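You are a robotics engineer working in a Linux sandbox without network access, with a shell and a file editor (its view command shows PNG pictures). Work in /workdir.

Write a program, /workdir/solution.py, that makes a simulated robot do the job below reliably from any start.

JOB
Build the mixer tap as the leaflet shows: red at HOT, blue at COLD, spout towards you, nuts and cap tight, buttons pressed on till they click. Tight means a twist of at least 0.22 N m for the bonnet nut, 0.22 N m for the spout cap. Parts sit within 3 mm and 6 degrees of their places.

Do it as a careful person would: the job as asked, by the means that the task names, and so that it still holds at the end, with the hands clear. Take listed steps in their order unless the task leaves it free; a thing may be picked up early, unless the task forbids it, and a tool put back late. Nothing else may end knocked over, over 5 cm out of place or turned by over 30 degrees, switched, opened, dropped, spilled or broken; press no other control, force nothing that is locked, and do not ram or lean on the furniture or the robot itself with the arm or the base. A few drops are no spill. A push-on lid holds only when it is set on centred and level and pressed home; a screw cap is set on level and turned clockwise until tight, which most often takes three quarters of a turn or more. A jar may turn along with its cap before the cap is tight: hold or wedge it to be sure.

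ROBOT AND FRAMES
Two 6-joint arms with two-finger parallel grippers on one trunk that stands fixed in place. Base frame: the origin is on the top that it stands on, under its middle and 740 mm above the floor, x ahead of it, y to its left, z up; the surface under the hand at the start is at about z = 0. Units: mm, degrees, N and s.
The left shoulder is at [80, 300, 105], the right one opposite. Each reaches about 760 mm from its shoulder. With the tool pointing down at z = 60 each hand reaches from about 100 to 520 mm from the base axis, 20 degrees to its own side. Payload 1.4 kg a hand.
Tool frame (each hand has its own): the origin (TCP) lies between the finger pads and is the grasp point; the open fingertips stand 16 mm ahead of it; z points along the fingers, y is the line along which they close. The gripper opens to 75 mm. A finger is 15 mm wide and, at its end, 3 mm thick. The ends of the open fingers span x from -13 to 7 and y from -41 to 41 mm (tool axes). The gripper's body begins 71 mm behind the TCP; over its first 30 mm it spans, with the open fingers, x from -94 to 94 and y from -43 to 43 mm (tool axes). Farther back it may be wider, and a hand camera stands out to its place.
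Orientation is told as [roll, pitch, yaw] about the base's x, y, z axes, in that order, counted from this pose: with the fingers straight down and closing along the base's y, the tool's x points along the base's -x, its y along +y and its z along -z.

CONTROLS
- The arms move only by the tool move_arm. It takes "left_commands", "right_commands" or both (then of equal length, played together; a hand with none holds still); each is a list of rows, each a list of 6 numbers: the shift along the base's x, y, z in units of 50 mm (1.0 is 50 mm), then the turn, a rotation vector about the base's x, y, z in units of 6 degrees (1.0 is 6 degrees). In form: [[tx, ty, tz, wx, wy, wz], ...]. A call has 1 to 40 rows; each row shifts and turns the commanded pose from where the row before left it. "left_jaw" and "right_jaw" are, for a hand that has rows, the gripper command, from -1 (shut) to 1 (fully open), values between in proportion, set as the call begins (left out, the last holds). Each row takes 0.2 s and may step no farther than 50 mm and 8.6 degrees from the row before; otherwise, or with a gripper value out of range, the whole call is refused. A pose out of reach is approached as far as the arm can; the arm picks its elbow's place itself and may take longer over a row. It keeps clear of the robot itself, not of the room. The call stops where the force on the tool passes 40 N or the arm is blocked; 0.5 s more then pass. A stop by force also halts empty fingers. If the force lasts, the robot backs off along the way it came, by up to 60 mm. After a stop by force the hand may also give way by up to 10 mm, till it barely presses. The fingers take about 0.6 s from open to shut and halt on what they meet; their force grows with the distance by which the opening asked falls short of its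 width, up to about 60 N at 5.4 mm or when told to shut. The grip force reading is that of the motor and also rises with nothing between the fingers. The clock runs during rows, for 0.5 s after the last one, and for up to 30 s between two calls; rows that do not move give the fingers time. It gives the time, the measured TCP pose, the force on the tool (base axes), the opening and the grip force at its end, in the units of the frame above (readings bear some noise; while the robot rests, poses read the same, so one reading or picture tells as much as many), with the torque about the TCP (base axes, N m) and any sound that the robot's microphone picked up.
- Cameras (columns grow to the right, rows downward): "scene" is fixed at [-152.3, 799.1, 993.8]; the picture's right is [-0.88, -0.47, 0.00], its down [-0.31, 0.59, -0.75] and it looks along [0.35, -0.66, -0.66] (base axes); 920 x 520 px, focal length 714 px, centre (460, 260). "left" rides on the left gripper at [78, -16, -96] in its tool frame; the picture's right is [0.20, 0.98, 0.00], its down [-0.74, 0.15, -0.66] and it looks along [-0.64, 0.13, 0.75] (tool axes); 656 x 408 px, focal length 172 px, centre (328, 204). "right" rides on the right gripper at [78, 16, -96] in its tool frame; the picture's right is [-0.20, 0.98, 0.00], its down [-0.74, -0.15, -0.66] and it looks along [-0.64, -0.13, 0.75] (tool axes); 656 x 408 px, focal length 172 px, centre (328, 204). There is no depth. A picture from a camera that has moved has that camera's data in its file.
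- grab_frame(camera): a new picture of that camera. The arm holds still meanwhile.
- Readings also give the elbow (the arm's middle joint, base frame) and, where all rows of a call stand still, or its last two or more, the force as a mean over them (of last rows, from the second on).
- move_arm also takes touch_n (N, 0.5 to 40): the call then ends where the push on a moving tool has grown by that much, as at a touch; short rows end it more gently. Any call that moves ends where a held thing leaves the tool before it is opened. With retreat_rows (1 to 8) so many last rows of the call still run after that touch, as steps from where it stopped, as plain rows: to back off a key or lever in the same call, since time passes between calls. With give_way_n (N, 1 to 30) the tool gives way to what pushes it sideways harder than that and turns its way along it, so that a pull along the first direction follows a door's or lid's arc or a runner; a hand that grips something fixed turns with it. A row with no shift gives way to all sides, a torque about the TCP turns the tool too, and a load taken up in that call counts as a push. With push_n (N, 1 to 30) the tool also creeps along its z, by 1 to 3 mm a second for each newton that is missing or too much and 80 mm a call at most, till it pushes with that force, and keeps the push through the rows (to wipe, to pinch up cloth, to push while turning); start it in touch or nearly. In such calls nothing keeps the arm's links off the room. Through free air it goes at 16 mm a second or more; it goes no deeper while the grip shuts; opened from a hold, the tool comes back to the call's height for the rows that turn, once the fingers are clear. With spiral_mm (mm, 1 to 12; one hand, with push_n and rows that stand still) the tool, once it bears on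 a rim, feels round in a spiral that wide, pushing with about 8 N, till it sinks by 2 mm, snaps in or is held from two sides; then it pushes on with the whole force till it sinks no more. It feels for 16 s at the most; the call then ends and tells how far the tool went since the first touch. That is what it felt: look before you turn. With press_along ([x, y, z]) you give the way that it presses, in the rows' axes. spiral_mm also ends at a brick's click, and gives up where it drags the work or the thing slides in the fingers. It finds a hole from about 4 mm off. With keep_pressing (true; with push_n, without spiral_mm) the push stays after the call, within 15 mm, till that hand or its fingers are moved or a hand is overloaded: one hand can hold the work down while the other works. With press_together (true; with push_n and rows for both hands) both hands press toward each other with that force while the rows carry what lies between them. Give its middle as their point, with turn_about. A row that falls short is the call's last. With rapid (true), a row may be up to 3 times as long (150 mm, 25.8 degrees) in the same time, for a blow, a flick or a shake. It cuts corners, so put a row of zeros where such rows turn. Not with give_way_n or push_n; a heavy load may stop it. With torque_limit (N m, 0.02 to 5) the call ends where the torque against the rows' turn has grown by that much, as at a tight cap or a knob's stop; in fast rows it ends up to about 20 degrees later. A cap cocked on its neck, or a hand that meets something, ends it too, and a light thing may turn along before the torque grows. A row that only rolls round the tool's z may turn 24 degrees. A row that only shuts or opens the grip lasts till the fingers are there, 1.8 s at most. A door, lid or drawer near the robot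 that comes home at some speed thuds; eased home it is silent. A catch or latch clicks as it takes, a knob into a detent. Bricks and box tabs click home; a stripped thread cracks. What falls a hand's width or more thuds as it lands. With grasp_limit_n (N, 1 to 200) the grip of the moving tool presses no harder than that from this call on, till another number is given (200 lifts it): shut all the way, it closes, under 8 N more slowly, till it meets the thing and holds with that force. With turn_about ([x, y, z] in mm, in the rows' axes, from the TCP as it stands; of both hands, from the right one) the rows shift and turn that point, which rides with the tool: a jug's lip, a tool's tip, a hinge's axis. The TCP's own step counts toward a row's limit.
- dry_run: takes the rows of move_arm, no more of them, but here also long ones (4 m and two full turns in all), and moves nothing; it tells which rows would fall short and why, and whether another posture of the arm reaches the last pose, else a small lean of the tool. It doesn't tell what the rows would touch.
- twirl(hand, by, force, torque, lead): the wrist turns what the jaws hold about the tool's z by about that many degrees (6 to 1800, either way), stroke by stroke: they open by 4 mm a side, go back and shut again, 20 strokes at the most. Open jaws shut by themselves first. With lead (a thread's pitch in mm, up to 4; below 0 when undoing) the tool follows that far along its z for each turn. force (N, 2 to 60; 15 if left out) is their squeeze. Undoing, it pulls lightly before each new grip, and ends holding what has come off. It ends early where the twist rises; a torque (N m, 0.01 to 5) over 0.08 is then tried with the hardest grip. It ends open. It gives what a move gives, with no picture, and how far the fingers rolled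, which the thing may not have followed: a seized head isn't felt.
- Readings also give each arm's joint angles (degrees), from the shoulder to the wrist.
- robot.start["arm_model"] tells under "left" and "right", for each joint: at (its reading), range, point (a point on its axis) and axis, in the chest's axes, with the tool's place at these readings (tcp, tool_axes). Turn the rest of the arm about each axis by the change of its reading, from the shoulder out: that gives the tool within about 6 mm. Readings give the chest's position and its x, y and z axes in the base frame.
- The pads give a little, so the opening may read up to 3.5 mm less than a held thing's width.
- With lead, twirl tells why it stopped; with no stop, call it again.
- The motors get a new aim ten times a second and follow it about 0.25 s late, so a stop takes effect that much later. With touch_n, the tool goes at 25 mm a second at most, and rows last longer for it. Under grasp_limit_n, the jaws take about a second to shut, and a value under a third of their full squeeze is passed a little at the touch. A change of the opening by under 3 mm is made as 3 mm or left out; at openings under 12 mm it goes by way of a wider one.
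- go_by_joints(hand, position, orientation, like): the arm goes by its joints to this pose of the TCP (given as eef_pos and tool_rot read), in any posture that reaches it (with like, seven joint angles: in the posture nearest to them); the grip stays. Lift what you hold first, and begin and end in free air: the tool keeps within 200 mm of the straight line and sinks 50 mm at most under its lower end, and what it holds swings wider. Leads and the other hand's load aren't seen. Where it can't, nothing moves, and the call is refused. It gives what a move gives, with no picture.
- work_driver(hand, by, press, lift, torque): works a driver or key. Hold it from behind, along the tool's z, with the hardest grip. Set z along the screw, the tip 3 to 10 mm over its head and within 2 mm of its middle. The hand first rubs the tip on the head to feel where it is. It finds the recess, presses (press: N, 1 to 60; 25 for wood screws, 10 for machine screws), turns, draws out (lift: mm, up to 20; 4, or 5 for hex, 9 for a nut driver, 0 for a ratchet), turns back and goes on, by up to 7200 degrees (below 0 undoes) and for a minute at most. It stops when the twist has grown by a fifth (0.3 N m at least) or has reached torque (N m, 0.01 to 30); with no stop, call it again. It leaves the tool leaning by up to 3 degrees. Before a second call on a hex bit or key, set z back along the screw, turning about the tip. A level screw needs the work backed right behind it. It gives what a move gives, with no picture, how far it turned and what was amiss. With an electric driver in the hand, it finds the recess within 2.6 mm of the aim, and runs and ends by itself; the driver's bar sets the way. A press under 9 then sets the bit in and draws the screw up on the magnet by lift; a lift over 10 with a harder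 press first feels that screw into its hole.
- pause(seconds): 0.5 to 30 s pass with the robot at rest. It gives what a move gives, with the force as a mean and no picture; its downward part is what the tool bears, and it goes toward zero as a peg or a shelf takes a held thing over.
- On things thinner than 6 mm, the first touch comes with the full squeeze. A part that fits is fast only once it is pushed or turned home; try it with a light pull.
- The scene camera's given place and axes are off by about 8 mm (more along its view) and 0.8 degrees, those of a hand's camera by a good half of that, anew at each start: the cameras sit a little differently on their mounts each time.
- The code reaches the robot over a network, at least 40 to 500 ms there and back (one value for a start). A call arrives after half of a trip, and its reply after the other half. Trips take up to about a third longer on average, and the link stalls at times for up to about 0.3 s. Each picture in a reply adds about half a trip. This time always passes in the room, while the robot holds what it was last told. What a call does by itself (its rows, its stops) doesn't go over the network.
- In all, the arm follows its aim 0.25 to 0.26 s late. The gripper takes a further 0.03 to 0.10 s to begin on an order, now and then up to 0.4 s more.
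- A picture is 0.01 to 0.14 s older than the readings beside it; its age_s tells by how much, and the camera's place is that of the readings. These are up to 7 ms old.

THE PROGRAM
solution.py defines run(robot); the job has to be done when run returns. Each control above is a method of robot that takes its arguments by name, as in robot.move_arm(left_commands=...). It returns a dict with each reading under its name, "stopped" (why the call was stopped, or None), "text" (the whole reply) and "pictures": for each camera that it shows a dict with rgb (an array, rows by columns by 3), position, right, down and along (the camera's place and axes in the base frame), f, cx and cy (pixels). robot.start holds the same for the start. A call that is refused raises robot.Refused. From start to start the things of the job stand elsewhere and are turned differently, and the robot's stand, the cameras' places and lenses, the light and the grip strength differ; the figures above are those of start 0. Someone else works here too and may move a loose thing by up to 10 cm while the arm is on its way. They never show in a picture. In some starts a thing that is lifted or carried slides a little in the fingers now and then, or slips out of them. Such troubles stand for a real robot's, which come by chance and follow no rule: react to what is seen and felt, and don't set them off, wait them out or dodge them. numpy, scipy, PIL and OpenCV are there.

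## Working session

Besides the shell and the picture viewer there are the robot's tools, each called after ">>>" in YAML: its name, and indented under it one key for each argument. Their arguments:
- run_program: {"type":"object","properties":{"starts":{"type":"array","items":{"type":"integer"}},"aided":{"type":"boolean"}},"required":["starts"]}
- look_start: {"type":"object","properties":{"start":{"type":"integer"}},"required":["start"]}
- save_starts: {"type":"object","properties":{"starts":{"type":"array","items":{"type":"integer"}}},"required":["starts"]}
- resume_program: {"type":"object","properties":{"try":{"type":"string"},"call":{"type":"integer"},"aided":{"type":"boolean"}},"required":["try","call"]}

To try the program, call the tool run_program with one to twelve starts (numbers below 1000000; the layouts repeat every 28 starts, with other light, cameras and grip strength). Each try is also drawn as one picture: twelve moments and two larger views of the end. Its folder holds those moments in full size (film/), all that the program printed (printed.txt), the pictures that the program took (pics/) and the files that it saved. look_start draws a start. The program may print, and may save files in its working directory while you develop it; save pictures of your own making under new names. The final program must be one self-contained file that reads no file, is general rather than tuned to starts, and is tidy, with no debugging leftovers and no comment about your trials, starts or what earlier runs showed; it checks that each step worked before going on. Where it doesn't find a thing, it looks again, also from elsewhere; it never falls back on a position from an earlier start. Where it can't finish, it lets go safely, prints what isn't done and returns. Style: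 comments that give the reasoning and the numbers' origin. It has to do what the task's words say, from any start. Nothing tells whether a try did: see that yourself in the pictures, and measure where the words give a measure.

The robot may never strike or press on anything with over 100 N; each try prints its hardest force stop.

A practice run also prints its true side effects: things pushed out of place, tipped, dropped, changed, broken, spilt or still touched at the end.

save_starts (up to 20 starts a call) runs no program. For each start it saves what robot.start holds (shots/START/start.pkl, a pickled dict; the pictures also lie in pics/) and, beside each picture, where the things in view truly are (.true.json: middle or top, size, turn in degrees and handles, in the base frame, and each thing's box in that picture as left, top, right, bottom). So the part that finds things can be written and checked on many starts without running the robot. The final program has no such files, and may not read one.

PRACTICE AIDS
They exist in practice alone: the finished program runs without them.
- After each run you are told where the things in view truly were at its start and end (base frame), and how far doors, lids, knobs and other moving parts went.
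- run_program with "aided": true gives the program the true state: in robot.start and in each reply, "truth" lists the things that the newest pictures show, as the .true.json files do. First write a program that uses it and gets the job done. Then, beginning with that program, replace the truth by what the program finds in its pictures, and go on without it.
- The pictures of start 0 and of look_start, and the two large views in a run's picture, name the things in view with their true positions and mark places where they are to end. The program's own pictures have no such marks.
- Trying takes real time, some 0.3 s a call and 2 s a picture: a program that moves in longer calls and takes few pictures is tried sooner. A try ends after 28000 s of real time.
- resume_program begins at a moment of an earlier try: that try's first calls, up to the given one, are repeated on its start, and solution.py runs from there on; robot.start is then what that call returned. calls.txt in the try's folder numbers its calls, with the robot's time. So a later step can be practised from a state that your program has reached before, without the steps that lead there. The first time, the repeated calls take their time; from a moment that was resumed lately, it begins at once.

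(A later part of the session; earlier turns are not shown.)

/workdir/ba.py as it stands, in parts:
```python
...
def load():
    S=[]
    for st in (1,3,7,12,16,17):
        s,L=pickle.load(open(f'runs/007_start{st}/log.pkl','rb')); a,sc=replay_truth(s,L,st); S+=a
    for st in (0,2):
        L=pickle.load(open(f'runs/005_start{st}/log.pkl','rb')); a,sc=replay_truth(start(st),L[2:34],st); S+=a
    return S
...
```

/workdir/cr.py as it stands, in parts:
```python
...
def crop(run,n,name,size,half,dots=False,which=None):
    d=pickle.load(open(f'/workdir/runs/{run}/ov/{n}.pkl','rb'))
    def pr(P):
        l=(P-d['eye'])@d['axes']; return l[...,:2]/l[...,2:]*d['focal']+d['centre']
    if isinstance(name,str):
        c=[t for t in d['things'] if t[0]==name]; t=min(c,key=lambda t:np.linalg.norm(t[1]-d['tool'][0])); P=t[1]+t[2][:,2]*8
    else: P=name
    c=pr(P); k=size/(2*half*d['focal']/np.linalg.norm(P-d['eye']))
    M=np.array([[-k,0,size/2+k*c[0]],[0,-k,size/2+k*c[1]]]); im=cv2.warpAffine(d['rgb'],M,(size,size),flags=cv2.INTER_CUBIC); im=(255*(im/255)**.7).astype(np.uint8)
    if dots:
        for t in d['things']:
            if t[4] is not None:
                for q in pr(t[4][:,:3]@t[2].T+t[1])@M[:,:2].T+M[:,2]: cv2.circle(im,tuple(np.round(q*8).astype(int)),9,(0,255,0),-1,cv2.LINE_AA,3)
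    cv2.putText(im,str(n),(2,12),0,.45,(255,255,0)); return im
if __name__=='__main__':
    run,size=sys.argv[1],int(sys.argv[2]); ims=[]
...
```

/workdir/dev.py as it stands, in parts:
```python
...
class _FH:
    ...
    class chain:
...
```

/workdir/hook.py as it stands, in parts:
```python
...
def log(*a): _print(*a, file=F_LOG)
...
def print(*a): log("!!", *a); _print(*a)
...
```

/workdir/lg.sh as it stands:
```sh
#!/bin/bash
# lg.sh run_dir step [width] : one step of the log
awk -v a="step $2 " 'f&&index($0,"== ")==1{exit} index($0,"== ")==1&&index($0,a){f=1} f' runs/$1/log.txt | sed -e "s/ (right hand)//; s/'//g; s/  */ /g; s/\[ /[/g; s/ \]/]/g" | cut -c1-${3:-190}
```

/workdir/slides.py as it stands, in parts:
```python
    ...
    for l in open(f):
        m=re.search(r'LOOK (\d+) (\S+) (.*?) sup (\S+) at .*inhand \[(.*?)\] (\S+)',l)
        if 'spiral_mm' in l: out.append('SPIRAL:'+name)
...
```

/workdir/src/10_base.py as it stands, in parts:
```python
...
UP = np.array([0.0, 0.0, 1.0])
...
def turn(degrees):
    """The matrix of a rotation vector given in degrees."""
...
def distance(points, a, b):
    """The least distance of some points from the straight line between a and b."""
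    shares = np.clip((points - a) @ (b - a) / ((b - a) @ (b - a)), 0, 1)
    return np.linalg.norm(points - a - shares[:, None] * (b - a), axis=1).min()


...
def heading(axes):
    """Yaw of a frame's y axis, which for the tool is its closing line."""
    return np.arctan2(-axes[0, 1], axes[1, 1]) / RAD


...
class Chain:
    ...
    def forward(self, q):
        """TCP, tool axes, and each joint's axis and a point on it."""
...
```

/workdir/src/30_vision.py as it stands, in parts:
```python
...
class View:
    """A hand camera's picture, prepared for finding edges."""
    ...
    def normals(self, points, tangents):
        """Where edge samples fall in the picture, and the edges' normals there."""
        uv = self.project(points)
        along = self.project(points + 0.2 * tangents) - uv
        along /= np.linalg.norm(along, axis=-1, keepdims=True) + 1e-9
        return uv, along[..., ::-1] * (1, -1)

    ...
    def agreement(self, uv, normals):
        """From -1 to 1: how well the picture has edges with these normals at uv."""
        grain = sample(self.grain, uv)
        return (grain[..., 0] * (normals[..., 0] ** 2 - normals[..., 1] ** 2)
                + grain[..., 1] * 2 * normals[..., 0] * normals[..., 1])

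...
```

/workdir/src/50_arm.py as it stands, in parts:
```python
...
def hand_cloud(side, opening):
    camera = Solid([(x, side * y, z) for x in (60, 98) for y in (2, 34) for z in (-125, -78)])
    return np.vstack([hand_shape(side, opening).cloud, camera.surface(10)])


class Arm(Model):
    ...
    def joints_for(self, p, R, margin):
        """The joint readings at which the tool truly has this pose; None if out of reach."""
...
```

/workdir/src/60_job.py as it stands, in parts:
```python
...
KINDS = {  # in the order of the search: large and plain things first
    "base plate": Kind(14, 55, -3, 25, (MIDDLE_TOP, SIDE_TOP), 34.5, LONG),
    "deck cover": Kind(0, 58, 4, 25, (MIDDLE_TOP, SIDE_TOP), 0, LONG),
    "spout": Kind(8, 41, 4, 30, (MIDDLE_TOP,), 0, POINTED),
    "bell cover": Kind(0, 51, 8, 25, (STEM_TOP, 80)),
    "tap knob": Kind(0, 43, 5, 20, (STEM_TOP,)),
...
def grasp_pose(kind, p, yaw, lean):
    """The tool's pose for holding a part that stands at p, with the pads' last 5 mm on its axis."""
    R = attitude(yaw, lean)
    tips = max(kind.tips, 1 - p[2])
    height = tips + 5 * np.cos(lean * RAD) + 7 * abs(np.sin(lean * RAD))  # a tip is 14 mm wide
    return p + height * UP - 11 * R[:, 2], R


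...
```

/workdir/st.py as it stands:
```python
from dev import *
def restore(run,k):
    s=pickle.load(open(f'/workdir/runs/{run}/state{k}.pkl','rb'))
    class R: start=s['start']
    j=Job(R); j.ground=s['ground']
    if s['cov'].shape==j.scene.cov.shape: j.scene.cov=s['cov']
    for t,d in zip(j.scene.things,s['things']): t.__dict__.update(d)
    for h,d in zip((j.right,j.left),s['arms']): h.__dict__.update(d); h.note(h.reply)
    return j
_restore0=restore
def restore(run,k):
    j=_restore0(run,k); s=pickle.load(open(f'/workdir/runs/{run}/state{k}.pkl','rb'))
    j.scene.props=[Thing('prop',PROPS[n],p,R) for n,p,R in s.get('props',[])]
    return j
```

```bash
cd /workdir && cat dev.py | head -40; cat > sp1.py <<'E'
from dev import *
import sys,re
def loadview(run,n):
    d=pickle.load(open(f'/workdir/runs/{run}/ov/{n}.pkl','rb'))
    v=View.__new__(View); v.rgb=d['rgb']; v.focal=d['focal']; v.centre=d['centre']; v.eye=d['eye']; v.axes=d['axes']
    rgb = cv2.GaussianBlur(v.rgb.astype(np.float32), (0, 0), 0.7)
    rgb *= 150 / np.percentile(rgb[::4, ::4].mean(2), 80)
    v.image = cv2.transform(rgb, np.array([[1 / 3] * 3, [1.5, -1.5, 0], [0, 1.5, -1.5]]))
    smooth = cv2.GaussianBlur(v.image, (0, 0), 0.6)
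    gx, gy = cv2.Sobel(smooth, -1, 1, 0) / 8, cv2.Sobel(smooth, -1, 0, 1) / 8
    xx, yy, xy = (gx * gx).sum(2), (gy * gy).sum(2), (gx * gy).sum(2)
    v.grain = np.dstack([xx - yy, 2 * xy]) / (xx + yy + 25)[..., None]
    return v,d
if __name__=='__main__':
  for run in sys.argv[1:]:
    txt=open(f'runs/{run}/log.txt').read(); txt=txt[txt.index('== spout 0.0'):]
    print(run)
    for n,who in re.findall(r'LOOK (\d+) (\S+)',txt):
        v,d=loadview(run,n)
        t=[t for t in d['things'] if t[0]=='spout'][0]; b=[t for t in d['things'] if t[0]=='body'][0]
        if t[3] or t[4] is None or np.linalg.norm((t[1]-b[1])[:2])>5: continue
        m=t[4][t[4][:,0]<-30]
        if len(m)<15: continue
        A=np.arange(-20,20.1,.5); S=[]
        for a in A:
            R=turn(a*UP)@t[2]; uv,nn=v.normals(m[:,:3]@R.T+t[1],m[:,3:6]@R.T); S.append(v.agreement(uv[None],nn[None]).mean())
        S=np.array(S); h=heading(t[2])-heading(b[2])
        if 'align' in who or 'insert' in who: continue
        print('  ',n,who,len(m),'belief %.1f best %.1f score %.2f'%(h,h+A[S.argmax()],S.max()),'2nd %.2f'%S[np.abs(A-A[S.argmax()])>3].max())
E
export OMP_NUM_THREADS=1; python3 sp1.py 014_start36 014_start38 014_start43 014_start39
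```

```text
from util import *
import glob,time
F=lambda x:x
for f in sorted(glob.glob('/workdir/src/[0-9]*.py')): exec(compile(open(f).read(),f,'exec'))
def overlay(view,sc=2,box=None,dots=True):
    im=cv2.resize(view.rgb,None,fx=sc,fy=sc,interpolation=cv2.INTER_CUBIC); im=(255*(im/255)**0.75).astype(np.uint8)
    for th,m in view.sight.items():
        if not dots: break
        _,uv,n=Scene.drawn(th,m,view); off,tr=view.nearest_edges(uv,n,1.5)
        for (u,w),ok in zip((uv+.5)*sc-.5,(np.abs(off)<.9)&(tr>.3)):
            cv2.circle(im,(int(round(u*8)),int(round(w*8))),6,(0,255,0) if ok else (255,0,255),-1,cv2.LINE_AA,3)
    if box is not None:
        u,w,a,b=box; im=np.pad(im,((400,400),(400,400),(0,0))); u=int(np.clip(u*sc,0,656*sc))+400; w=int(np.clip(w*sc,0,408*sc))+400; im=im[w-b:w+b,u-a:u+a]
    return np.ascontiguousarray(im[::-1,::-1])
class _FH:
    lens=(np.zeros(3),np.eye(3)); q=None; opening=75
    class chain:
        inverse=staticmethod(lambda *a:(None,))
def view_of(d):
    A=d['axes']; v=View(_FH,dict(rgb=d['rgb'],f=d['focal'],cx=d['centre'][0]+.5,cy=d['centre'][1]+.5,position=d['eye'],right=A[:,0],down=A[:,1],along=A[:,2]))
    v.eye,v.axes=d['eye'],A; return v
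014_start36
   220 mount/place 38 belief 0.7 best 0.7 score 0.59 2nd 0.26
   229 mount/place 34 belief 0.9 best 1.4 score 0.70 2nd 0.28
   230 take/approach 71 belief 0.9 best -8.1 score 0.26 2nd 0.15
   231 take/approach 54 belief 0.9 best 0.4 score 0.34 2nd 0.18
   232 place/take 67 belief 1.0 best -1.0 score 0.17 2nd 0.14
   238 mount/place 38 belief 1.0 best 2.0 score 0.58 2nd 0.25
   239 mount/straighten 78 belief 1.0 best 1.5 score 0.62 2nd 0.19
   240 tighten/approach 35 belief 1.0 best 1.5 score 0.65 2nd 0.26
   241 tighten/approach 34 belief 1.0 best 1.5 score 0.57 2nd 0.26
   242 mount/tighten 32 belief 1.0 best -1.0 score 0.64 2nd 0.28
   243 mount/tighten 32 belief 1.0 best -1.0 score 0.67 2nd 0.27
   244 mount/tighten 33 belief 1.0 best -4.5 score 0.67 2nd 0.21
   245 mount/tighten 37 belief 1.0 best -5.0 score 0.61 2nd 0.24
   246 mount/tighten 35 belief 1.0 best -5.0 score 0.57 2nd 0.26
   247 finish/straighten 78 belief 1.0 best -5.0 score 0.64 2nd 0.19
014_start38
   243 mount/place 35 belief -0.3 best -0.3 score 0.58 2nd 0.29
   250 mount/place 34 belief 0.0 best 0.0 score 0.65 2nd 0.33
   259 mount/place 39 belief 0.2 best 0.7 score 0.67 2nd 0.24
   260 mount/straighten 78 belief 0.2 best 0.2 score 0.66 2nd 0.16
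   261 tighten/approach 39 belief 0.2 best 0.2 score 0.65 2nd 0.27
   262 tighten/approach 35 belief 0.2 best 0.2 score 0.66 2nd 0.28
   263 mount/tighten 34 belief 0.2 best 0.2 score 0.60 2nd 0.28
   264 mount/tighten 33 belief 0.2 best -3.3 score 0.65 2nd 0.25
   265 mount/tighten 33 belief 0.2 best -9.8 score 0.62 2nd 0.20
   266 mount/tighten 43 belief 0.2 best -10.8 score 0.56 2nd 0.24
   267 mount/tighten 45 belief 0.2 best -10.8 score 0.53 2nd 0.24
   268 finish/straighten 78 belief 0.2 best -10.8 score 0.56 2nd 0.18
014_start43
   217 mount/place 48 belief 0.6 best -5.9 score 0.61 2nd 0.28
   226 mount/place 38 belief 0.9 best -4.6 score 0.69 2nd 0.28
   235 mount/place 44 belief 0.9 best -4.1 score 0.66 2nd 0.26
   236 mount/straighten 78 belief 1.0 best -4.5 score 0.64 2nd 0.16
   237 tighten/approach 41 belief 1.0 best -5.0 score 0.69 2nd 0.26
   238 tighten/approach 39 belief 1.0 best -5.0 score 0.70 2nd 0.28
   239 mount/tighten 37 belief 1.0 best -5.0 score 0.64 2nd 0.28
   240 mount/tighten 38 belief 1.0 best -5.0 score 0.70 2nd 0.25
   241 mount/tighten 37 belief 1.0 best -6.5 score 0.67 2nd 0.20
   242 mount/tighten 42 belief 0.9 best -7.1 score 0.60 2nd 0.26
   243 mount/tighten 39 belief 0.9 best -6.6 score 0.66 2nd 0.28
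   244 finish/straighten 78 belief 0.9 best -7.1 score 0.57 2nd 0.16
014_start39
   229 mount/place 38 belief -0.6 best 5.4 score 0.68 2nd 0.28
   237 mount/place 36 belief -0.7 best 5.3 score 0.65 2nd 0.30
```

```bash
cd /workdir && for s in 32 44; do for k in 6 7; do ./lg.sh 014_start$s $k 260 | grep -E "tighten|==|!!" | grep -v "LOOK.*approach" | sed -e 's/{hand: right, //; s/force: 25, torque: 0.35, lead: 2}//' | cut -c1-170; done; done | head -90
```

```text
== bonnet nut 100.0 step 6 call 215 real 440s
 386 #249 r tighten/approach 4 tcp [0.6 100.3 92.6] F [-0.2 -0.2 0.1] w 61.2 g 0.1
 424 #252 r mount/tighten 0 by: 360,  tcp [-1.9 98.9 96.7] F [-0.3 0.5 0.5] w 57.6 g 0.1 fingers rolled: 360.0 strokes: 3
 LOOK 96 mount/tighten bonnet nut sup 0.82 at [-0.3 100. 69.2] tilt [-0.1 -0.2] hd 0.0 sw -0.23 
 426 #254 r tighten/settle 3 tcp [-1.2 100. 89.7] F [0.3 -1.5 -0.4] w 57.6 g 0.2
 427 #255 r tighten/settle 3 tcp [0.8 100.3 88.2] F [0.3 1.7 0.] w 57.6 g 0.1
 428 #256 r tighten/settle 3 tcp [-0.6 99.8 89.] F [-0.8 -0.3 -0.2] w 57.6 g 0.1
 466 #257 r mount/tighten 0 by: 360,  tcp [-0.2 101.1 94.5] F [-0.2 0. 0.9] w 57.1 g 0.1 fingers rolled: 360.0 strokes: 3
 LOOK 97 mount/tighten bonnet nut sup 0.8 at [-0.2 100. 67.7] tilt [-0. -0.2] hd 0.0 sw -0.22 
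 467 #259 r tighten/settle 3 tcp [-1. 98.4 86.2] F [0.1 -0.9 0.2] w 57.1 g 0.1
 468 #260 r tighten/settle 3 tcp [-1. 99.3 87.] F [-0.8 0.1 -0.5] w 57.1 g 0.1
 470 #261 r tighten/settle 3 tcp [0.7 100. 88.7] F [-1.5 0.1 -2.] w 57.1 g 0.2
 505 #262 r mount/tighten 0 by: 360,  tcp [0.5 101. 96.4] F [-0.3 -1.3 -0.6] w 25.0 g 0.1 fingers rolled: 270.0 strokes: 3 stopped: the grip shut on nothing
 LOOK 98 mount/tighten bonnet nut sup 0.8 at [0.1 99.9 66.1] tilt [-0.1 -0.1] hd 0.0 sw -0.22 {base plate: 0.09}
 506 #264 r tighten/settle 3 tcp [0.3 98.8 94.8] F [-1.7 2. 20.1] w 8.9 g 37.1
 508 #265 r tighten/settle 3 tcp [-1.3 97.5 89.1] F [-1.8 3.8 30.8] w 8.6 g 36.8
 509 #266 r tighten/settle 3 tcp [-1.2 97.7 89.1] F [-3.7 2. 30.1] w 8.9 g 36.5
 544 #267 r mount/tighten 0 by: 360,  tcp [-0.1 100.4 102.7] F [-1. 0.8 0.7] w 35.8 g 0.1 fingers rolled: 360.0 strokes: 5
 LOOK 99 mount/tighten bonnet nut sup 0.8 at [0.4 100.2 66.3] tilt [0.1 -0.] hd -0.0 sw -0.22 
 545 #269 r tighten/settle 4 tcp [-3.5 100.8 94.1] F [-0.3 -3.3 18.7] w 35.5 g 0.1
 547 #270 r tighten/settle 3 tcp [-3.6 100.3 89.6] F [-2.3 -6.3 25.2] w 35.3 g 0.0
 548 #271 r tighten/settle 3 tcp [-3.5 100.6 89.8] F [-1.9 -6.4 25.8] w 35.3 g 0.1
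 577 #272 r mount/tighten 0 by: 360,  tcp [-0.3 102.3 105.4] F [2.1 0.4 0.7] w 15.8 g 0.1 fingers rolled: 360.0 strokes: 3
 LOOK 100 mount/tighten bonnet nut sup 0.69 at [0.2 100.3 66.2] tilt [0. 0.1] hd 0.0 sw -0.22 
 579 #274 r tighten/settle 4 tcp [-2.9 99.5 94.] F [2. -3.4 20.8] w 15.8 g 0.0
 580 #275 r tighten/settle 3 tcp [-3.2 99.1 89.9] F [0.1 -6.4 25.7] w 15.8 g 0.0
 581 #276 r tighten/settle 3 tcp [-3.2 98.9 89.5] F [-0.2 -6.3 26.3] w 15.8 g 0.1
 624 #277 r mount/tighten 0 by: 360,  tcp [-1.3 98.8 105.3] F [-0.5 -0.3 0.] w 36.7 g 0.1 fingers rolled: 360.0 strokes: 5
 LOOK 101 mount/tighten bonnet nut sup 0.71 at [0.1 100.3 66.2] tilt [0. 0.] hd -0.0 sw -0.21 
 626 #279 r tighten/settle 4 tcp [-4.3 98.8 93.7] F [-0.2 -4.7 20.3] w 36.5 g 0.0
 627 #280 r tighten/settle 3 tcp [-3.5 98.6 90.4] F [-1.2 -7.2 24.] w 36.2 g 0.1
 628 #281 r tighten/settle 3 tcp [-3.8 98.5 90.] F [-0.7 -6.2 24.5] w 36.2 g 0.0
 656 #282 r mount/tighten 0 by: 360,  tcp [-0.7 100. 104.1] F [1.9 -0.8 0.3] w 15.8 g 0.1 fingers rolled: 360.0 strokes: 3
 LOOK 102 mount/tighten bonnet nut sup 0.69 at [0.2 100.3 66.2] tilt [-0. 0.] hd -0.0 sw -0.21 
 657 #284 r tighten/settle 4 tcp [-4. 100.6 94.1] F [1.8 -2.8 17.] w 15.6 g 0.0
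 659 #285 r tighten/settle 3 tcp [-4.8 98.9 90.2] F [-0.3 -4. 26.8] w 15.6 g 0.0
 660 #286 r tighten/settle 3 tcp [-3.4 100.1 89.9] F [-0.7 -5.2 26.1] w 15.6 g 0.2
 688 #287 r mount/tighten 0 by: 360,  tcp [-1.6 100.7 105.3] F [-0.5 -0.8 -0.5] w 15.8 g 0.1 fingers rolled: 360.0 strokes: 3
 LOOK 103 mount/tighten bonnet nut sup 0.7 at [0. 100.4 65.9] tilt [-0. -0.] hd -0.0 sw -0.21 
 689 #289 r tighten/settle 4 tcp [-3.2 99.5 94.] F [1. -2. 19.3] w 16.1 g 0.3
 691 #290 r tighten/settle 3 tcp [-4.6 98.7 89.4] F [1.9 -5.5 26.3] w 16.1 g 0.4
 692 #291 r tighten/settle 3 tcp [-3.8 98.7 89.1] F [-0.2 -5.1 26.9] w 16.1 g 0.2
 739 #292 r mount/tighten 0 by: 360,  tcp [-0.1 96.9 105.7] F [1.1 0.6 -0.5] w 36.5 g 0.1 fingers rolled: 360.0 strokes: 5
 LOOK 104 mount/tighten bonnet nut sup 0.71 at [0. 100.2 66.3] tilt [-0.1 -0.2] hd 0.0 sw -0.20 
!! Trouble: the bonnet nut does not get tight.
 747 #296 r tighten/approach 4 tcp [-1.3 100.1 87.2] F [1.8 1.8 0.6] w 60.7 g 0.0
 766 #300 r mount/tighten 0 by: 360,  tcp [-1.8 99.4 85.4] F [-0.5 -0.3 0.] w 58.3 g 0.0 fingers rolled: 74.0 strokes: 3 stopped: the twist at the wrist rose to the torqu
 LOOK 107 mount/tighten bonnet nut sup 0.8 at [-0.1 100.2 65.9] tilt [-0. -0.] hd -0.0 sw -0.19 
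 768 #302 r tighten/settle 3 tcp [-1.3 99.3 85.4] F [-1.2 -2.1 -0.8] w 58.3 g 0.0
 769 #303 r tighten/settle 3 tcp [2. 99.8 85.7] F [0.3 -0.7 0.2] w 58.3 g 0.0
 770 #304 r tighten/settle 3 tcp [0.4 100.1 85.4] F [0.2 0.4 -1.1] w 58.3 g 0.0
 786 #305 r mount/tighten 0 by: 90,  tcp [1.2 99. 84.1] F [-0.1 0.2 0.1] w 58.6 g 0.0 fingers rolled: 3.0 strokes: 2 stopped: the twist at the wrist rose to the torque as
 LOOK 108 mount/tighten bonnet nut sup 0.72 at [0. 100.2 65.9] tilt [-0. -0.1] hd 0.0 sw -0.19 {base plate: 0.38}
 788 #307 r tighten/withdraw 5 tcp [-0.1 99.2 104.2] F [0.8 -0.3 -1.5] w 58.6 g 0.0
== bonnet nut -100.0 step 7 call 307 real 980s
 830 #341 r tighten/approach 4 tcp [0.9 -99.5 91.5] F [0.7 0.2 0.9] w 61.2 g 0.2
 836 #346 r tighten/settle 3 tcp [-0.6 -100.4 91.2] F [-0.5 0. -0.6] w 61.2 g 0.1
 837 #347 r tighten/settle 3 tcp [0.3 -99.8 90.3] F [0.6 -0.2 0.8] w 61.2 g 0.0
 874 #348 r mount/tighten 0 by: 360,  tcp [-3.2 -100.8 94.3] F [-0.9 0.4 -0.2] w 58.1 g 0.1 fingers rolled: 360.0 strokes: 4
 LOOK 123 mount/tighten bonnet nut sup 0.77 at [-0.2 -100. 68.9] tilt [-0. 0.] hd 0.0 sw -0.20 
 875 #350 r tighten/settle 3 tcp [-1.3 -100.5 88.9] F [-0.1 0.1 -0.1] w 58.1 g 0.0
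 877 #351 r tighten/settle 3 tcp [-0.5 -99.2 88.3] F [1. 0.1 0.3] w 58.1 g 0.0
 878 #352 r tighten/settle 3 tcp [-1.6 -100.6 88.7] F [-1.2 0.1 -1.2] w 58.1 g 0.1
 914 #353 r mount/tighten 0 by: 360,  tcp [0. -100.2 98.1] F [0.4 0.2 -0.3] w 8.9 g 27.9 fingers rolled: 320.0 strokes: 3 stopped: the grip shut on nothing
 LOOK 124 mount/tighten bonnet nut sup 0.81 at [-0. -100.2 67.5] tilt [0.2 -0.] hd -0.0 sw -0.20 
 916 #355 r tighten/settle 3 tcp [-2.1 -102.1 94.4] F [0.1 5. 24.5] w 8.6 g 37.5
 917 #356 r tighten/settle 3 tcp [-2.4 -102. 91.3] F [-1.4 4. 33.7] w 8.6 g 37.6
 918 #357 r tighten/settle 3 tcp [-2.4 -102.2 91.] F [-2.9 6.7 37.6] w 8.6 g 37.6
 938 #358 r mount/tighten 0 by: 360,  tcp [-4. -98.5 102.] F [-1. 0. -0.9] w 16.8 g 0.0 fingers rolled: 360.0 strokes: 3
 LOOK 125 mount/tighten bonnet nut sup 0.78 at [0.2 -100. 67.4] tilt [0. 0.] hd -0.0 sw -0.20 
 940 #360 r tighten/settle 4 tcp [-2.9 -97. 94.3] F [-2.7 -4.7 23.] w 16.6 g 0.0
 941 #361 r tighten/settle 3 tcp [-4.5 -97.1 91.6] F [-2.6 -4.8 33.5] w 16.6 g 0.2
 942 #362 r tighten/settle 3 tcp [-4.4 -96.9 91.4] F [-3.7 -7. 38.4] w 16.6 g 0.0
 992 #363 r mount/tighten 0 by: 360,  tcp [-2.9 -100. 108.3] F [0.1 -0.8 0.4] w 36.5 g 0.0 fingers rolled: 360.0 strokes: 5
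 LOOK 126 mount/tighten bonnet nut sup 0.74 at [0.1 -99.9 67.] tilt [0. 0.] hd -0.0 sw -0.19 {base plate: 0.21}
 993 #365 r tighten/settle 4 tcp [-5.9 -98.9 93.6] F [-4.8 -4.2 24.] w 36.2 g 0.1
 994 #366 r tighten/settle 3 tcp [-7.1 -99.3 91.3] F [-8.4 -5.7 34.7] w 36.0 g 0.0
 996 #367 r tighten/settle 3 tcp [-5.7 -99.4 96.5] F [-2.5 -2.8 18.7] w 36.5 g 0.0 stopped in row 3: the force on the tool passed its limit at 42 N (the readings are from
!! Trouble: the right hand was stopped on its way (stopped in row 3: the force on the tool passed its limit at 42 N (the readings are from after the stop); the commanded 
 1002 #371 r tighten/approach 4 tcp [-0.4 -99.8 89.] F [0. -0.1 0.8] w 61.4 g 0.1
 1005 #374 r tighten/settle 3 tcp [-0.9 -100.4 86.6] F [-1.2 0.4 -0.3] w 61.4 g 0.0
 1006 #375 r tighten/settle 3 tcp [0.2 -100.3 87.1] F [-1.3 0.9 -1.5] w 61.4 g 0.1
 1042 #376 r mount/tighten 0 by: 360,  tcp [-6.5 -97.1 93.8] F [0.5 0.4 0.2] w 58.1 g 0.2 fingers rolled: 360.0 strokes: 3
 LOOK 129 mount/tighten bonnet nut sup 0.71 at [-0.2 -99.6 66.3] tilt [0.1 0.] hd 0.0 sw -0.19 
 1044 #378 r tighten/settle 3 tcp [-0.7 -99.3 86.4] F [-0.9 -1.4 0.1] w 58.1 g 0.1
 1045 #379 r tighten/settle 3 tcp [-0.8 -100.1 86.1] F [-1.1 0.4 -1.5] w 58.1 g 0.0
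 1046 #380 r tighten/settle 3 tcp [0.3 -99.3 86.3] F [-1. 0.3 0.5] w 58.1 g 0.0
 1072 #381 r mount/tighten 0 by: 360,  tcp [0. -101.1 91.] F [1. 1.6 0.4] w 57.4 g 0.1 fingers rolled: 72.0 strokes: 3 stopped: the twist at the wrist rose to the torque 
 LOOK 130 mount/tighten bonnet nut sup 0.78 at [-0.2 -100.2 66.1] tilt [0.1 0.] hd 0.0 sw -0.18 
 1074 #383 r tighten/settle 3 tcp [0.8 -100.3 85.1] F [1. 1.1 1.] w 57.4 g 0.1
```

```bash
cd /workdir && cat t9.py | head -40; for s in 37 42 34; do echo "--- $s"; grep -E "^!!|PLAN|^==" runs/014_start$s/log.txt | tail -14 | cut -c1-150 | uniq -c; done
```

```text
from st import *
import collections,re
np.set_printoptions(suppress=True,precision=1,linewidth=200)
D=pickle.load(open('runs/013_start0/dry.pkl','rb'))
st=pickle.load(open('shots/0/start.pkl','rb')); ch=Chain(st['arm_model']['right'],np.array(st['chest position']))
print(collections.Counter(re.sub(r'[-0-9.]+','#',t)[:150] for *_,t in D).most_common(6))
rows=[]
for p,R,q,yaw,lean,t in D:
    at,tool,_,(_,sh,el,*_)=ch.forward(q); loc=hand_cloud(1,75); pts=loc@tool.T+at
    bad='short' in t and 'none' not in t.lower()[:60]
    cam=loc[:,0]>50
    rows.append((np.hypot(p[0]-60,p[1]+300),p[2],yaw,lean,distance(pts[~cam],sh*(1,1,0),sh),distance(pts[cam],sh*(1,1,0),sh),distance(pts[~cam],sh,el),distance(pts[cam],sh,el),'meet' in t or 'itself' in t))
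X=np.array(rows,float); np.save('/tmp/dry.npy',X)
print(X[:,-1].mean())
for name,c,others in (('hand-sh',4,(X[:,5]>55)&(X[:,7]>25)&(X[:,6]>25)),('cam-sh',5,(X[:,4]>55)&(X[:,6]>25)),('cam-up',7,(X[:,4]>55)&(X[:,5]>55))):
    print(name,[(lo,int((m:=others&(X[:,c]>=lo)&(X[:,c]<lo+4)).sum()),int(X[m,-1].sum())) for lo in range(12,60,4)])
m=(X[:,0]<102)&(X[:,1]<45)&(X[:,-1]==0); print(X[m][np.argsort(X[m][:,0])][:30,:8])
--- 37
      1   PLAN right spout cap [ 148.7 -329.6   -0.4] None
      1 !! Trouble: neither hand can take the spout cap.
      1   PLAN right spout cap [ 148.7 -329.6   -0.4] None
      1   PLAN left spout cap [ 148.7 -329.6   -0.4] None
      1   PLAN right spout cap [ 148.7 -329.6   -0.4] None
      1 !! Trouble: neither hand can take the spout cap.
      1   PLAN right spout cap [ 148.7 -329.6   -0.4] None
      1   PLAN left spout cap [ 148.7 -329.6   -0.4] None
      1   PLAN right spout cap [ 148.7 -329.6   -0.4] None
      1 !! Trouble: neither hand can take the spout cap.
      1   PLAN right spout cap [ 148.7 -329.6   -0.4] None
      1   PLAN left spout cap [ 148.7 -329.6   -0.4] None
      1   PLAN right spout cap [ 148.7 -329.6   -0.4] None
      1 !! Trouble: neither hand can take the spout cap.
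--- 42
      1   PLAN right bearing ring [ 157.8 -299.7   -0. ] None
      1 !! Trouble: the left hand was stopped on its way (out of reach).
      1   PLAN right bearing ring [ 157.8 -299.7   -0. ] None
      1   PLAN left bearing ring [ 157.8 -299.7   -0. ] [ 55.7  35.  -75.  -60. ]
      1   PLAN right bearing ring [ 157.8 -299.7   -0. ] None
      1 !! Trouble: the left hand was stopped on its way (out of reach).
      1   PLAN right bearing ring [ 157.8 -299.7   -0. ] None
      1   PLAN left bearing ring [ 157.8 -299.7   -0. ] [ 60.7  35.  -75.  -60. ]
      1   PLAN right bearing ring [ 157.8 -299.7   -0. ] None
      1 !! Trouble: the left hand was stopped on its way (out of reach).
      1   PLAN right bearing ring [ 157.8 -299.7   -0. ] None
      1   PLAN left bearing ring [ 157.8 -299.7   -0. ] [ 65.7  35.  -75.  -60. ]
      1   PLAN right bearing ring [ 157.8 -299.7   -0. ] None
      1 !! Trouble: the left hand was stopped on its way (out of reach).
--- 34
      1 == base plate 0.0 step 0 call 32 real 69s
      1   PLAN right base plate [360.  111.3  13.9] [33.9 10.   0.7 89.5]
      1 !! Trouble: the right hand cannot reach [366. 123.  31.].
      7 !! Trouble: the right hand cannot reach [367. 112.  51.].
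```

```bash
cd /workdir && export OMP_NUM_THREADS=1; python3 t9.py | head -5; cat > t10.py <<'E'
from st import *
np.set_printoptions(suppress=True,precision=1,linewidth=220)
j=restore('014_start37',18); arm=j.right
for name in ('spout cap','bearing ring'):
  kind=KINDS[name]
  for r in (80,90,100):
    p=arm.chain.points[0]*(1,1,0)+(r,0,0); out=[]
    for lean in range(-35,11,5):
        best=(0,0)
        for yaw in range(-120,121,5):
            ds=[]
            for up in (0,25):
                at,R=grasp_pose(kind,p,yaw,lean); q=arm.joints_for(at+up*UP,R,3)
                if q is None: ds.append(0); continue
                a,tool,_,(_,sh,el,*_)=arm.chain.forward(q); pts=hand_cloud(1,52)@tool.T+a
                ds.append(min(distance(pts,sh*(1,1,0),sh),distance(pts,sh,el)+30))
            best=max(best,(round(min(ds)),yaw))
        out.append((lean,)+best)
    print(name,r,out)
import glob,json
rs=[]
for f in sorted(glob.glob('runs/01[04]_start*/state0.pkl')+glob.glob('runs/01[12]_start*/state0.pkl')):
    s=pickle.load(open(f,'rb')); rs.append(round(min(np.hypot(t['p'][0]-60,t['p'][1]+300) for t in s['things'][3:] if t['p'] is not None)))
print(rs)
E
python3 t10.py
```

```text
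[('every row is in reach', 830), ("right hand would fall short: row # (row #: the arm would meet the robot's body; short by # mm and # degrees; no clear posture reaches the last pose fr", 669), ("right hand would fall short: row # (row #: the arm would meet the robot's body; short by # mm and # degrees; another posture of the arm reaches the la", 1)]
0.44666666666666666
hand-sh [(12, 4, 4), (16, 3, 3), (20, 9, 9), (24, 33, 32), (28, 22, 21), (32, 36, 35), (36, 34, 34), (40, 43, 40), (44, 34, 19), (48, 40, 3), (52, 48, 1), (56, 28, 1)]
cam-sh [(12, 11, 11), (16, 11, 11), (20, 9, 9), (24, 18, 18), (28, 19, 19), (32, 19, 18), (36, 22, 20), (40, 15, 3), (44, 18, 5), (48, 17, 2), (52, 25, 1), (56, 12, 0)]
cam-up [(12, 2, 2), (16, 1, 0), (20, 1, 0), (24, 7, 0), (28, 3, 0), (32, 5, 0), (36, 8, 0), (40, 9, 0), (44, 7, 0), (48, 12, 0), (52, 19, 0), (56, 25, 0)]
spout cap 80 [(-35, 54, 0), (-30, 48, -15), (-25, 45, -20), (-20, 42, -25), (-15, 40, -30), (-10, 40, -30), (-5, 38, -30), (0, 38, -30), (5, 35, -30), (10, 31, -20)]
spout cap 90 [(-35, 62, -5), (-30, 55, -15), (-25, 52, -25), (-20, 49, -30), (-15, 48, -30), (-10, 47, -35), (-5, 47, -35), (0, 47, -35), (5, 41, -30), (10, 36, -25)]
spout cap 100 [(-35, 70, -5), (-30, 64, -20), (-25, 60, -25), (-20, 58, -30), (-15, 57, -35), (-10, 56, -35), (-5, 55, -40), (0, 53, -35), (5, 49, -35), (10, 44, -30)]
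bearing ring 80 [(-35, 54, -5), (-30, 48, -15), (-25, 44, -20), (-20, 41, -25), (-15, 40, -30), (-10, 40, -30), (-5, 38, -30), (0, 38, -30), (5, 34, -25), (10, 31, -20)]
bearing ring 90 [(-35, 61, -5), (-30, 54, -15), (-25, 52, -25), (-20, 49, -30), (-15, 47, -30), (-10, 47, -35), (-5, 47, -35), (0, 47, -35), (5, 41, -30), (10, 36, -25)]
bearing ring 100 [(-35, 69, -5), (-30, 64, -20), (-25, 60, -30), (-20, 58, -35), (-15, 57, -35), (-10, 56, -35), (-5, 55, -40), (0, 53, -35), (5, 49, -35), (10, 44, -30)]
[130, 106, 96, 118, 107, 137, 121, 90, 108, 93, 100, 118, 152, 98, 150, 113]
```

```bash
cd /workdir && ./lg.sh 014_start36 4 200 | grep -v settle | grep -E "insert|let_go|place/take|mount" ; ./lg.sh 014_start41 5 200 | grep -v settle | grep -E "insert|let_go|place/take|mount"; ./lg.sh 014_start38 14 200 | grep -v settle | grep -E "insert|let_go|place/take|mount|!!" | head -24
```

```text
 198 #135 r place/take 5 {grasp_limit_n: 40, right_jaw: -1.0} tcp [-149.2 386.6 55.7] F [1. 2.5 0.3] w 8.8 g 39.8
 200 #136 r place/take 4 tcp [-150.3 384.9 67.9] F [0.1 -0.9 -1.3] w 8.8 g 39.8 foot [-151.9 386.2 18.1]
 LOOK 53 place/take hot cartridge sup 0.75 at [-151.7 385.7 18.4] tilt [-0.2 0.3] hd 0.2 sw 0.45 inhand [-7.1 -0.2 49.1] 10.3 
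 208 #138 r insert/travel 34 tcp [-2.2 102.1 133.2] F [0. 0.1 -0.5] w 8.8 g 40.1 foot [-1.2 100.5 83.7]
 LOOK 54 place/insert hot cartridge sup 0.79 at [-2.7 102.3 83.3] tilt [0.3 0.1] hd 164.5 sw 0.44 inhand [-7.2 -0.3 49.1] 10.4 
 LOOK 55 insert/align hot cartridge sup 0.86 at [-0.3 99.2 76.4] tilt [-0. 0.2] hd 165.2 sw 0.43 inhand [-7.3 -0.3 49.1] 10.5 
 LOOK 56 insert/align hot cartridge sup 0.88 at [1.2 101. 77.7] tilt [-0.3 -0.2] hd 165.2 sw 0.42 inhand [-7.4 -0.3 49.2] 10.4 
 LOOK 57 insert/align hot cartridge sup 0.86 at [0.8 100.4 77.8] tilt [-0.2 -0.1] hd 165.2 sw 0.42 inhand [-7.4 -0.4 49.2] 10.4 
 218 #149 r insert/touch 9 {touch_n: 10} tcp [-0.9 100.7 122.1] F [-1.6 -1.1 -1.] w 8.8 g 39.2 foot [0.8 99.4 72.4] stopped in row 4: TOUCH
 LOOK 58 insert/arrived hot cartridge sup 0.77 at [0.1 99.5 72.9] tilt [-0.5 0.1] hd 165.5 sw 0.41 inhand [-7.4 -0.4 49.2] 10.5 
 237 #151 r insert/push 3 {push_n: 10, press_along: [0, 0, -1], spiral_mm: 3} tcp [-3.9 102.3 95.7] F [-0.4 -1.2 5.7] w 8.8 g 39.8 foot [-1.3 101. 45.9] the right tool went since the first touch: [-0.
 LOOK 59 insert/arrived hot cartridge sup 0.53 at [0.4 99.9 46.5] tilt [-2. 0.3] hd 165.7 sw 0.41 inhand [-7.5 -0.3 49.3] 10.5 
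 240 #153 r place/let_go 4 {right_jaw: -0.47} tcp [-1.3 100.7 97.2] F [0.5 0.9 -0.2] w 19.8 g 0.0
 LOOK 60 mount/place hot cartridge sup 0.59 at [0.3 99.7 48.5] tilt [0.2 -0.6] hd 165.7 sw 0.44 
 272 #182 l set_down/let_go 4 {left_jaw: -0.47} tcp [-86.7 190.3 47.3] F [-0.4 0.3 0.3] w 19.7 g 0.1
 290 #191 r place/take 5 {grasp_limit_n: 40, right_jaw: -1.0} tcp [-84.7 191.8 48.4] F [-0.7 -1.7 0.6] w 8.8 g 38.2
 292 #192 r place/take 4 tcp [-85.1 190.2 59.9] F [0.5 -0.4 -0.3] w 8.8 g 38.3 foot [-85.3 189.8 11.4]
 LOOK 71 place/take cold cartridge sup 0.84 at [-85.2 190. 10.5] tilt [0.7 1.] hd -44.5 sw 0.19 inhand [-0.9 -0.5 48.5] -0.3 
 296 #194 r insert/travel 19 tcp [-1.9 -99.4 131.] F [0.3 -0.6 1.7] w 8.8 g 38.2 foot [-0.7 -99.9 82.6]
 LOOK 72 place/insert cold cartridge sup 0.89 at [-0.2 -101.8 83.3] tilt [-0.2 0.2] hd -105.3 sw 0.19 inhand [-0.8 -0.5 48.5] -0.4 
 LOOK 73 insert/align cold cartridge sup 0.86 at [-0.5 -100.4 77.1] tilt [0. -0.1] hd -104.7 sw 0.19 inhand [-0.8 -0.5 48.5] -0.4 
 LOOK 74 insert/align cold cartridge sup 0.86 at [0.6 -99.8 76.9] tilt [0.1 -0.] hd -104.6 sw 0.19 inhand [-0.7 -0.5 48.6] -0.5 
 LOOK 75 insert/align cold cartridge sup 0.86 at [0.1 -100. 77.1] tilt [0. -0.] hd -104.7 sw 0.19 inhand [-0.7 -0.6 48.6] -0.5 
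 307 #205 r insert/touch 9 {touch_n: 10} tcp [-0.3 -99.1 95.7] F [1.8 0.7 9.4] w 8.8 g 37.9 foot [1. -99.7 47.1]
 LOOK 76 insert/arrived cold cartridge sup 0.68 at [-1.1 -99.9 47.8] tilt [-0.7 0.1] hd -104.6 sw 0.20 inhand [0.9 -0.5 48.5] 0.1 
 309 #207 r place/let_go 4 {right_jaw: -0.47} tcp [-0.5 -99.1 93.9] F [-1.1 0.5 0.3] w 19.8 g 0.2
 LOOK 77 mount/place cold cartridge sup 0.71 at [-0.3 -99.8 47.5] tilt [-0.3 0.1] hd -104.6 sw 0.20 
 1150 #552 l set_down/let_go 4 {left_jaw: -0.33} tcp [-82.9 186.5 33.1] F [0.6 -0.2 -0.2] w 24.5 g 0.1
 1172 #563 r place/take 5 {grasp_limit_n: 40, right_jaw: -1.0} tcp [-82. 187.9 32.1] F [1. 1.1 2.5] w 13.7 g 32.7
 1174 #564 r place/take 4 tcp [-81.8 186. 44.9] F [0.1 0. -1.1] w 13.7 g 32.7 foot [-81.9 185.8 12.6]
 LOOK 194 place/take diverter sup 0.74 at [-80.9 186.4 12.2] tilt [0.3 0.7] hd 15.2 sw -0.05 inhand [-0.1 -0.4 32.3] -0.9 
 1178 #566 r insert/travel 16 tcp [0.2 -0.7 150.] F [1. 0.3 0.7] w 13.7 g 33.2 foot [0.9 -0.7 117.8]
 LOOK 195 place/insert diverter sup 0.68 at [1.6 -2. 115.4] tilt [2. 1.3] hd -14.6 sw -0.06 inhand [-0.6 -0.4 34.8] -3.3 
 LOOK 196 insert/align diverter sup 0.79 at [-0. 0. 110.8] tilt [0.2 -0.2] hd -14.4 sw -0.07 inhand [-1. -0.5 35.5] -3.5 
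 1184 #571 r insert/touch 6 {touch_n: 10} tcp [-4. -1.5 141.7] F [-1.7 -0.8 0.] w 13.7 g 32.1 foot [-0.9 -0.2 106.3] stopped in row 4: TOUCH
 LOOK 197 insert/arrived diverter sup 0.69 at [-0. 0.3 104.9] tilt [0.8 0.2] hd -14.4 sw -0.07 inhand [-1.6 -0.5 37.2] -4.7 
 1202 #573 r insert/push 3 {push_n: 10, press_along: [0, 0, -1], spiral_mm: 3} tcp [-3.8 -2.1 141.3] F [0.4 -0.2 8.3] w 13.7 g 32.5 foot [-0.6 -0.3 104.3] the right tool went since the first touch: [0
 LOOK 198 insert/arrived diverter sup 0.83 at [-0.9 -0.1 104.7] tilt [1.8 -0.1] hd -14.9 sw -0.07 inhand [-1.5 -0.5 37.2] -4.8 
 1204 #575 r place/insert 4 tcp [-3.2 -4. 147.3] F [1.2 0.2 0.6] w 13.7 g 32.3 foot [1.3 -2.6 110.4]
 LOOK 199 place/insert diverter sup 0.92 at [2.2 -2.7 109.3] tilt [-0.7 0.4] hd -14.7 sw -0.07 inhand [-2. -0.5 37.6] -4.3 
 LOOK 200 insert/align diverter sup 0.92 at [1. 0.9 112.] tilt [-0.1 -0.3] hd -14.3 sw -0.08 inhand [-2.1 -0.6 37.7] -4.4 
 LOOK 201 insert/align diverter sup 0.88 at [0.8 -0.2 111.3] tilt [-0. 0.] hd -14.5 sw -0.08 inhand [-2.2 -0.6 37.8] -4.4 
 LOOK 202 insert/align diverter sup 0.92 at [-0.6 -0.9 110.7] tilt [0.1 0.] hd -14.5 sw -0.08 inhand [-2.2 -0.6 37.9] -4.4 
 1216 #586 r insert/touch 6 {touch_n: 10} tcp [-4.9 -2.2 141.8] F [-1.5 -0.1 -1.5] w 13.7 g 32.8 foot [0.1 -0.4 104.2] stopped in row 4: TOUCH
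 LOOK 203 insert/arrived diverter sup 0.73 at [0.5 -0.4 104.5] tilt [-0.3 -0.1] hd -14.5 sw -0.08 inhand [-2.3 -0.6 37.9] -4.4 
 1234 #588 r insert/push 3 {push_n: 10, press_along: [0, 0, -1], spiral_mm: 3} tcp [-4.5 -3.1 141.7] F [1.2 1.9 7.8] w 13.7 g 33.3 foot [0.4 -0.8 104.] the right tool went since the first touch: [-0.1
 LOOK 204 insert/arrived diverter sup 0.91 at [0.3 -0.4 104.2] tilt [0.2 -0.9] hd -15.0 sw -0.08 inhand [-2.3 -0.6 38.] -4.4 
 1236 #590 r place/insert 4 tcp [-1.6 -2. 148.7] F [-0.9 -0.8 -0.6] w 13.7 g 33.2 foot [3.7 -0.3 111.]
 LOOK 205 place/insert diverter sup 0.96 at [4.2 -0.9 110.7] tilt [-0.6 0.3] hd -14.6 sw -0.08 inhand [-2.3 -0.7 38.] -4.5 
 LOOK 206 insert/align diverter sup 0.96 at [0.5 0.2 110.6] tilt [0. -0.1] hd -14.3 sw -0.08 inhand [-2.4 -0.7 38.1] -4.5 
 LOOK 207 insert/align diverter sup 0.96 at [0.2 -0.1 111.1] tilt [-0.1 -0.1] hd -14.4 sw -0.08 inhand [-2.4 -0.7 38.1] -4.5 
```

```bash
cd /workdir && export OMP_NUM_THREADS=1; for s in 36 41 33; do ./lg.sh 014_start$s 14 200 | grep LOOK | cut -c1-140 | grep -E "place/take|place/insert|arrived|take/approach" | head -8; echo; done; python3 cr.py 014_start38 260 diverter:24:192,193,194,195,196,199 diverter:24:192,193,194,195,196,199:d; cat fit2.py | head -60
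```

```text
 LOOK 190 take/approach diverter sup 0.89 at [-100.4 396. 6.1] tilt [0. 0.] hd -0.4 sw -0.13 
 LOOK 191 take/approach diverter sup 0.93 at [-100.4 396. 6.1] tilt [0. 0.] hd -0.4 sw -0.13 
 LOOK 195 take/approach diverter sup 0.88 at [-83. 188.4 -0.1] tilt [0. 0.] hd 29.8 sw -0.17 {tap knob: 0.3}
 LOOK 196 take/approach diverter sup 0.86 at [-82.8 188.4 -0.1] tilt [0. 0.] hd 29.8 sw -0.19 {tap knob: 0.37}
 LOOK 197 place/take diverter sup 0.86 at [-82.1 188.5 11.3] tilt [0.3 0.9] hd 29.7 sw -0.20 inhand [-0.8 -0.3 32.3] -0.8 
 LOOK 198 place/insert diverter sup 0.75 at [-0.8 0.6 118.1] tilt [0.5 0.7] hd 0.1 sw -0.21 inhand [-0.6 -0.3 32.5] -1.5 
 LOOK 201 insert/arrived diverter sup 0.78 at [0.7 0.1 94.] tilt [1.6 1.1] hd 0.0 sw -0.23 inhand [-0.3 -0.5 34.1] -4.5 

 LOOK 188 take/approach diverter sup 0.93 at [-51.4 383.9 6.1] tilt [0. 0.] hd 0.4 sw 0.02 
 LOOK 189 take/approach diverter sup 0.75 at [-51.4 383.9 6.] tilt [0. 0.] hd 0.4 sw 0.01 
 LOOK 193 take/approach diverter sup 0.91 at [-86.6 191.3 -0.1] tilt [0. 0.] hd -14.9 sw -0.08 
 LOOK 194 take/approach diverter sup 0.95 at [-86.5 191.4 -0.1] tilt [0. 0.] hd -14.9 sw -0.10 {bonnet nut: 0.19}
 LOOK 195 place/take diverter sup 0.73 at [-85.4 191.8 11.7] tilt [0.3 0.3] hd -14.8 sw -0.12 inhand [0.3 -0.3 32.1] -0.5 
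 LOOK 196 place/insert diverter sup 0.71 at [1.4 -0.9 116.4] tilt [0.5 0.5] hd -59.3 sw -0.13 inhand [0.3 -0.4 32.3] -1.0 
 LOOK 198 insert/arrived diverter sup 0.79 at [-2. -0.6 109.4] tilt [0. -0.1] hd -59.6 sw -0.14 inhand [0.2 -0.5 32.5] -1.3 
 LOOK 199 insert/arrived diverter sup 0.9 at [0.2 0.5 92.3] tilt [2.3 -0.4] hd -60.0 sw -0.15 inhand [0.6 -0.5 34.2] -4.2 

 LOOK 187 take/approach diverter sup 0.93 at [-99.1 386.5 6.] tilt [0. 0.] hd 0.3 sw 0.01 
 LOOK 188 take/approach diverter sup 1.0 at [-99.1 386.5 6.] tilt [0. 0.] hd 0.3 sw 0.00 
 LOOK 189 place/take diverter sup 0.81 at [-100.3 384.6 22.1] tilt [-0.6 0.8] hd 0.3 sw -0.01 inhand [-2.5 -0.3 30.8] 10.9 
 LOOK 190 place/insert diverter sup 0.73 at [2.1 -2.7 119.8] tilt [-0.1 0.7] hd -15.4 sw -0.01 inhand [-2.5 -0.4 30.8] 11.1 
 LOOK 193 insert/arrived diverter sup 0.69 at [-0.4 -0.1 95.9] tilt [0.1 0.2] hd -14.6 sw -0.01 inhand [-2.6 -0.5 30.7] 11.3 

# fit2.py runs(comma) write? names... : refits F() values from close-up ov pickles, each sighting free in x,y
from dev import *
import re,sys
runs=sys.argv[1].split(','); write=sys.argv[2]=='1'; names=sys.argv[3:]
S=[]
for run in runs:
    last={}
    for f in sorted(glob.glob(f'runs/{run}/ov/*.pkl'),key=lambda f:int(f.split('/')[-1][:-4]))[15:]:
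        d=pickle.load(open(f,'rb')); v=None
        for t in d['things']:
            if t[0] in names and t[4] is not None and not t[3] and t[1][2]<16 and np.linalg.norm(t[1]-d['eye'])<(260 if t[0] in('spout cap','spout') else 210) and t[5]>.2:
                k=(t[0],tuple(np.round(t[1][:2]/20)))
                if k in last and np.linalg.norm(last[k]-d['eye'])<8: continue
                last[k]=d['eye']; v=v or view_of(d); p=t[1].copy(); p[2]=KINDS[t[0]].stands
                S.append([v,t[0],p,t[2],t[4],[(o[0],o[1],o[2]) for o in d['things'] if o is not t and o[0] in SHAPES and np.linalg.norm(o[1]-p)<200],d['tool'],d['opening'],1 if d.get('hand','right')=='right' else -1])
src=open('src/25_parts.py').read(); vals=[]
def sub(m): vals.append(float(m.group(1))); return f'GG[{len(vals)-1}]'
code=compile(re.sub(r'\bF\(([-0-9.]+)\)',sub,src),'parts','exec'); g=np.array(vals); g0=g.copy()
def shapes(g): d=dict(globals(),GG=g); exec(code,d); return d['SHAPES']
eye0=np.array([150.,40,200]); dep=None
for reach in (4,4,3,3,2.5,2,1.5,1.5):
    B=shapes(g); D={i:shapes(g+np.eye(len(g))[i]*(1e-3 if abs(g[i]%1-.4995)>.001 else -1e-3)) for i in (range(len(g)) if dep is None else sum(dep.values(),[]))}
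    dep=dep or {n:[i for i in D if B[n].edges(eye0).shape!=D[i][n].edges(eye0).shape or np.abs(B[n].edges(eye0)-D[i][n].edges(eye0)).max()>0] for n in names}
    H=np.eye(len(g))*2; b=np.zeros(len(g)); upd=[]; res={}
    for s in S:
        v,n,p,R,old,oth,tool,op,side=s; eye=(v.eye-p)@R; m=B[n].edges(eye); P=m[:,:3]@R.T+p; ok=v.inside(P)
        for sh,q,Q in [(B[n],p,R),(hand_shape(side,round(op)),*tool)]+[(B[o[0]],o[1],o[2]) for o in oth]:
            for so in sh.solids: ok&=~so.hides((P-q)@Q,(v.eye-q)@Q,np.full(len(m),-.6 if sh is B[n] else .7))
        if n in PROPS: ok&=m[:,2]>11
        if ok.sum()<12: continue
        P=P[ok]; uv,nn=v.normals(P,m[ok,3:6]@R.T); off,tr=v.nearest_edges(uv,nn,reach); pl=v.pulls(P,nn); J=np.zeros((len(P),2+len(g))); J[:,:2]=pl[:,:2]
        for i in dep[n]:
            m2=D[i][n].edges(eye)
            if m2.shape==m.shape: J[:,2+i]=(((m2[ok,:3]-m[ok,:3])@R.T)*pl[:,:3]).sum(1)/1e-3
        w=tr/(1+(off/(.3*reach))**2); A=(J.T*w)@J; c=(J.T*w)@off; A[:2,:2]+=np.eye(2)*5; K=np.linalg.inv(A[:2,:2])
        H+=A[2:,2:]-A[2:,:2]@K@A[:2,2:]; b+=c[2:]-A[2:,:2]@K@c[:2]; upd.append((s,K,A[:2,2:],c[:2])); res.setdefault(n,[]).append(np.mean((np.abs(off)<.5)&(tr>.3)))
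    x=np.linalg.solve(H,b); g=g+x
    for s,K,A,c in upd: s[2]=s[2]+np.r_[K@(c-A@x),0]
for n in res: print(n,len(res[n]),round(np.mean(res[n]),2),' '.join(f'{g0[i]:.1f}>{g[i]:.2f}' for i in dep[n]))
it=iter(g)
if write: open('src/25_parts.py','w').write(re.sub(r'\bF\(([-0-9.]+)\)',lambda m:f'F({next(it):.1f})',src))
ims=[]; B=shapes(g)
for n in names:
  for s in sorted([s for s in S if s[1]==n],key=lambda s:np.linalg.norm(s[2]-s[0].eye))[:24:(4 if len(names)==1 else 12)]:
    v,n,p,R=s[:4]; m=B[n].edges((v.eye-p)@R); ok=np.ones(len(m),bool)
    for so in B[n].solids: ok&=~so.hides(m[:,:3],(v.eye-p)@R,np.full(len(m),-.6))
    uv=v.project(m[ok,:3]@R.T+p); c=(uv.min(0)+uv.max(0))/2; size=265; k=size/(1.15*np.ptp(uv,axis=0).max()+8)
    M=np.array([[-k,0,size/2+k*c[0]],[0,-k,size/2+k*c[1]]]); im=(255*(cv2.warpAffine(v.rgb,M,(size,size),flags=cv2.INTER_CUBIC)/255)**.7).astype(np.uint8)
    for q in uv@M[:,:2].T+M[:,2]: cv2.circle(im,tuple(np.round(q*8).astype(int)),9,(0,255,0),-1,cv2.LINE_AA,3)
    ims.append(im)
grid(ims,6,'v/a.png')
```

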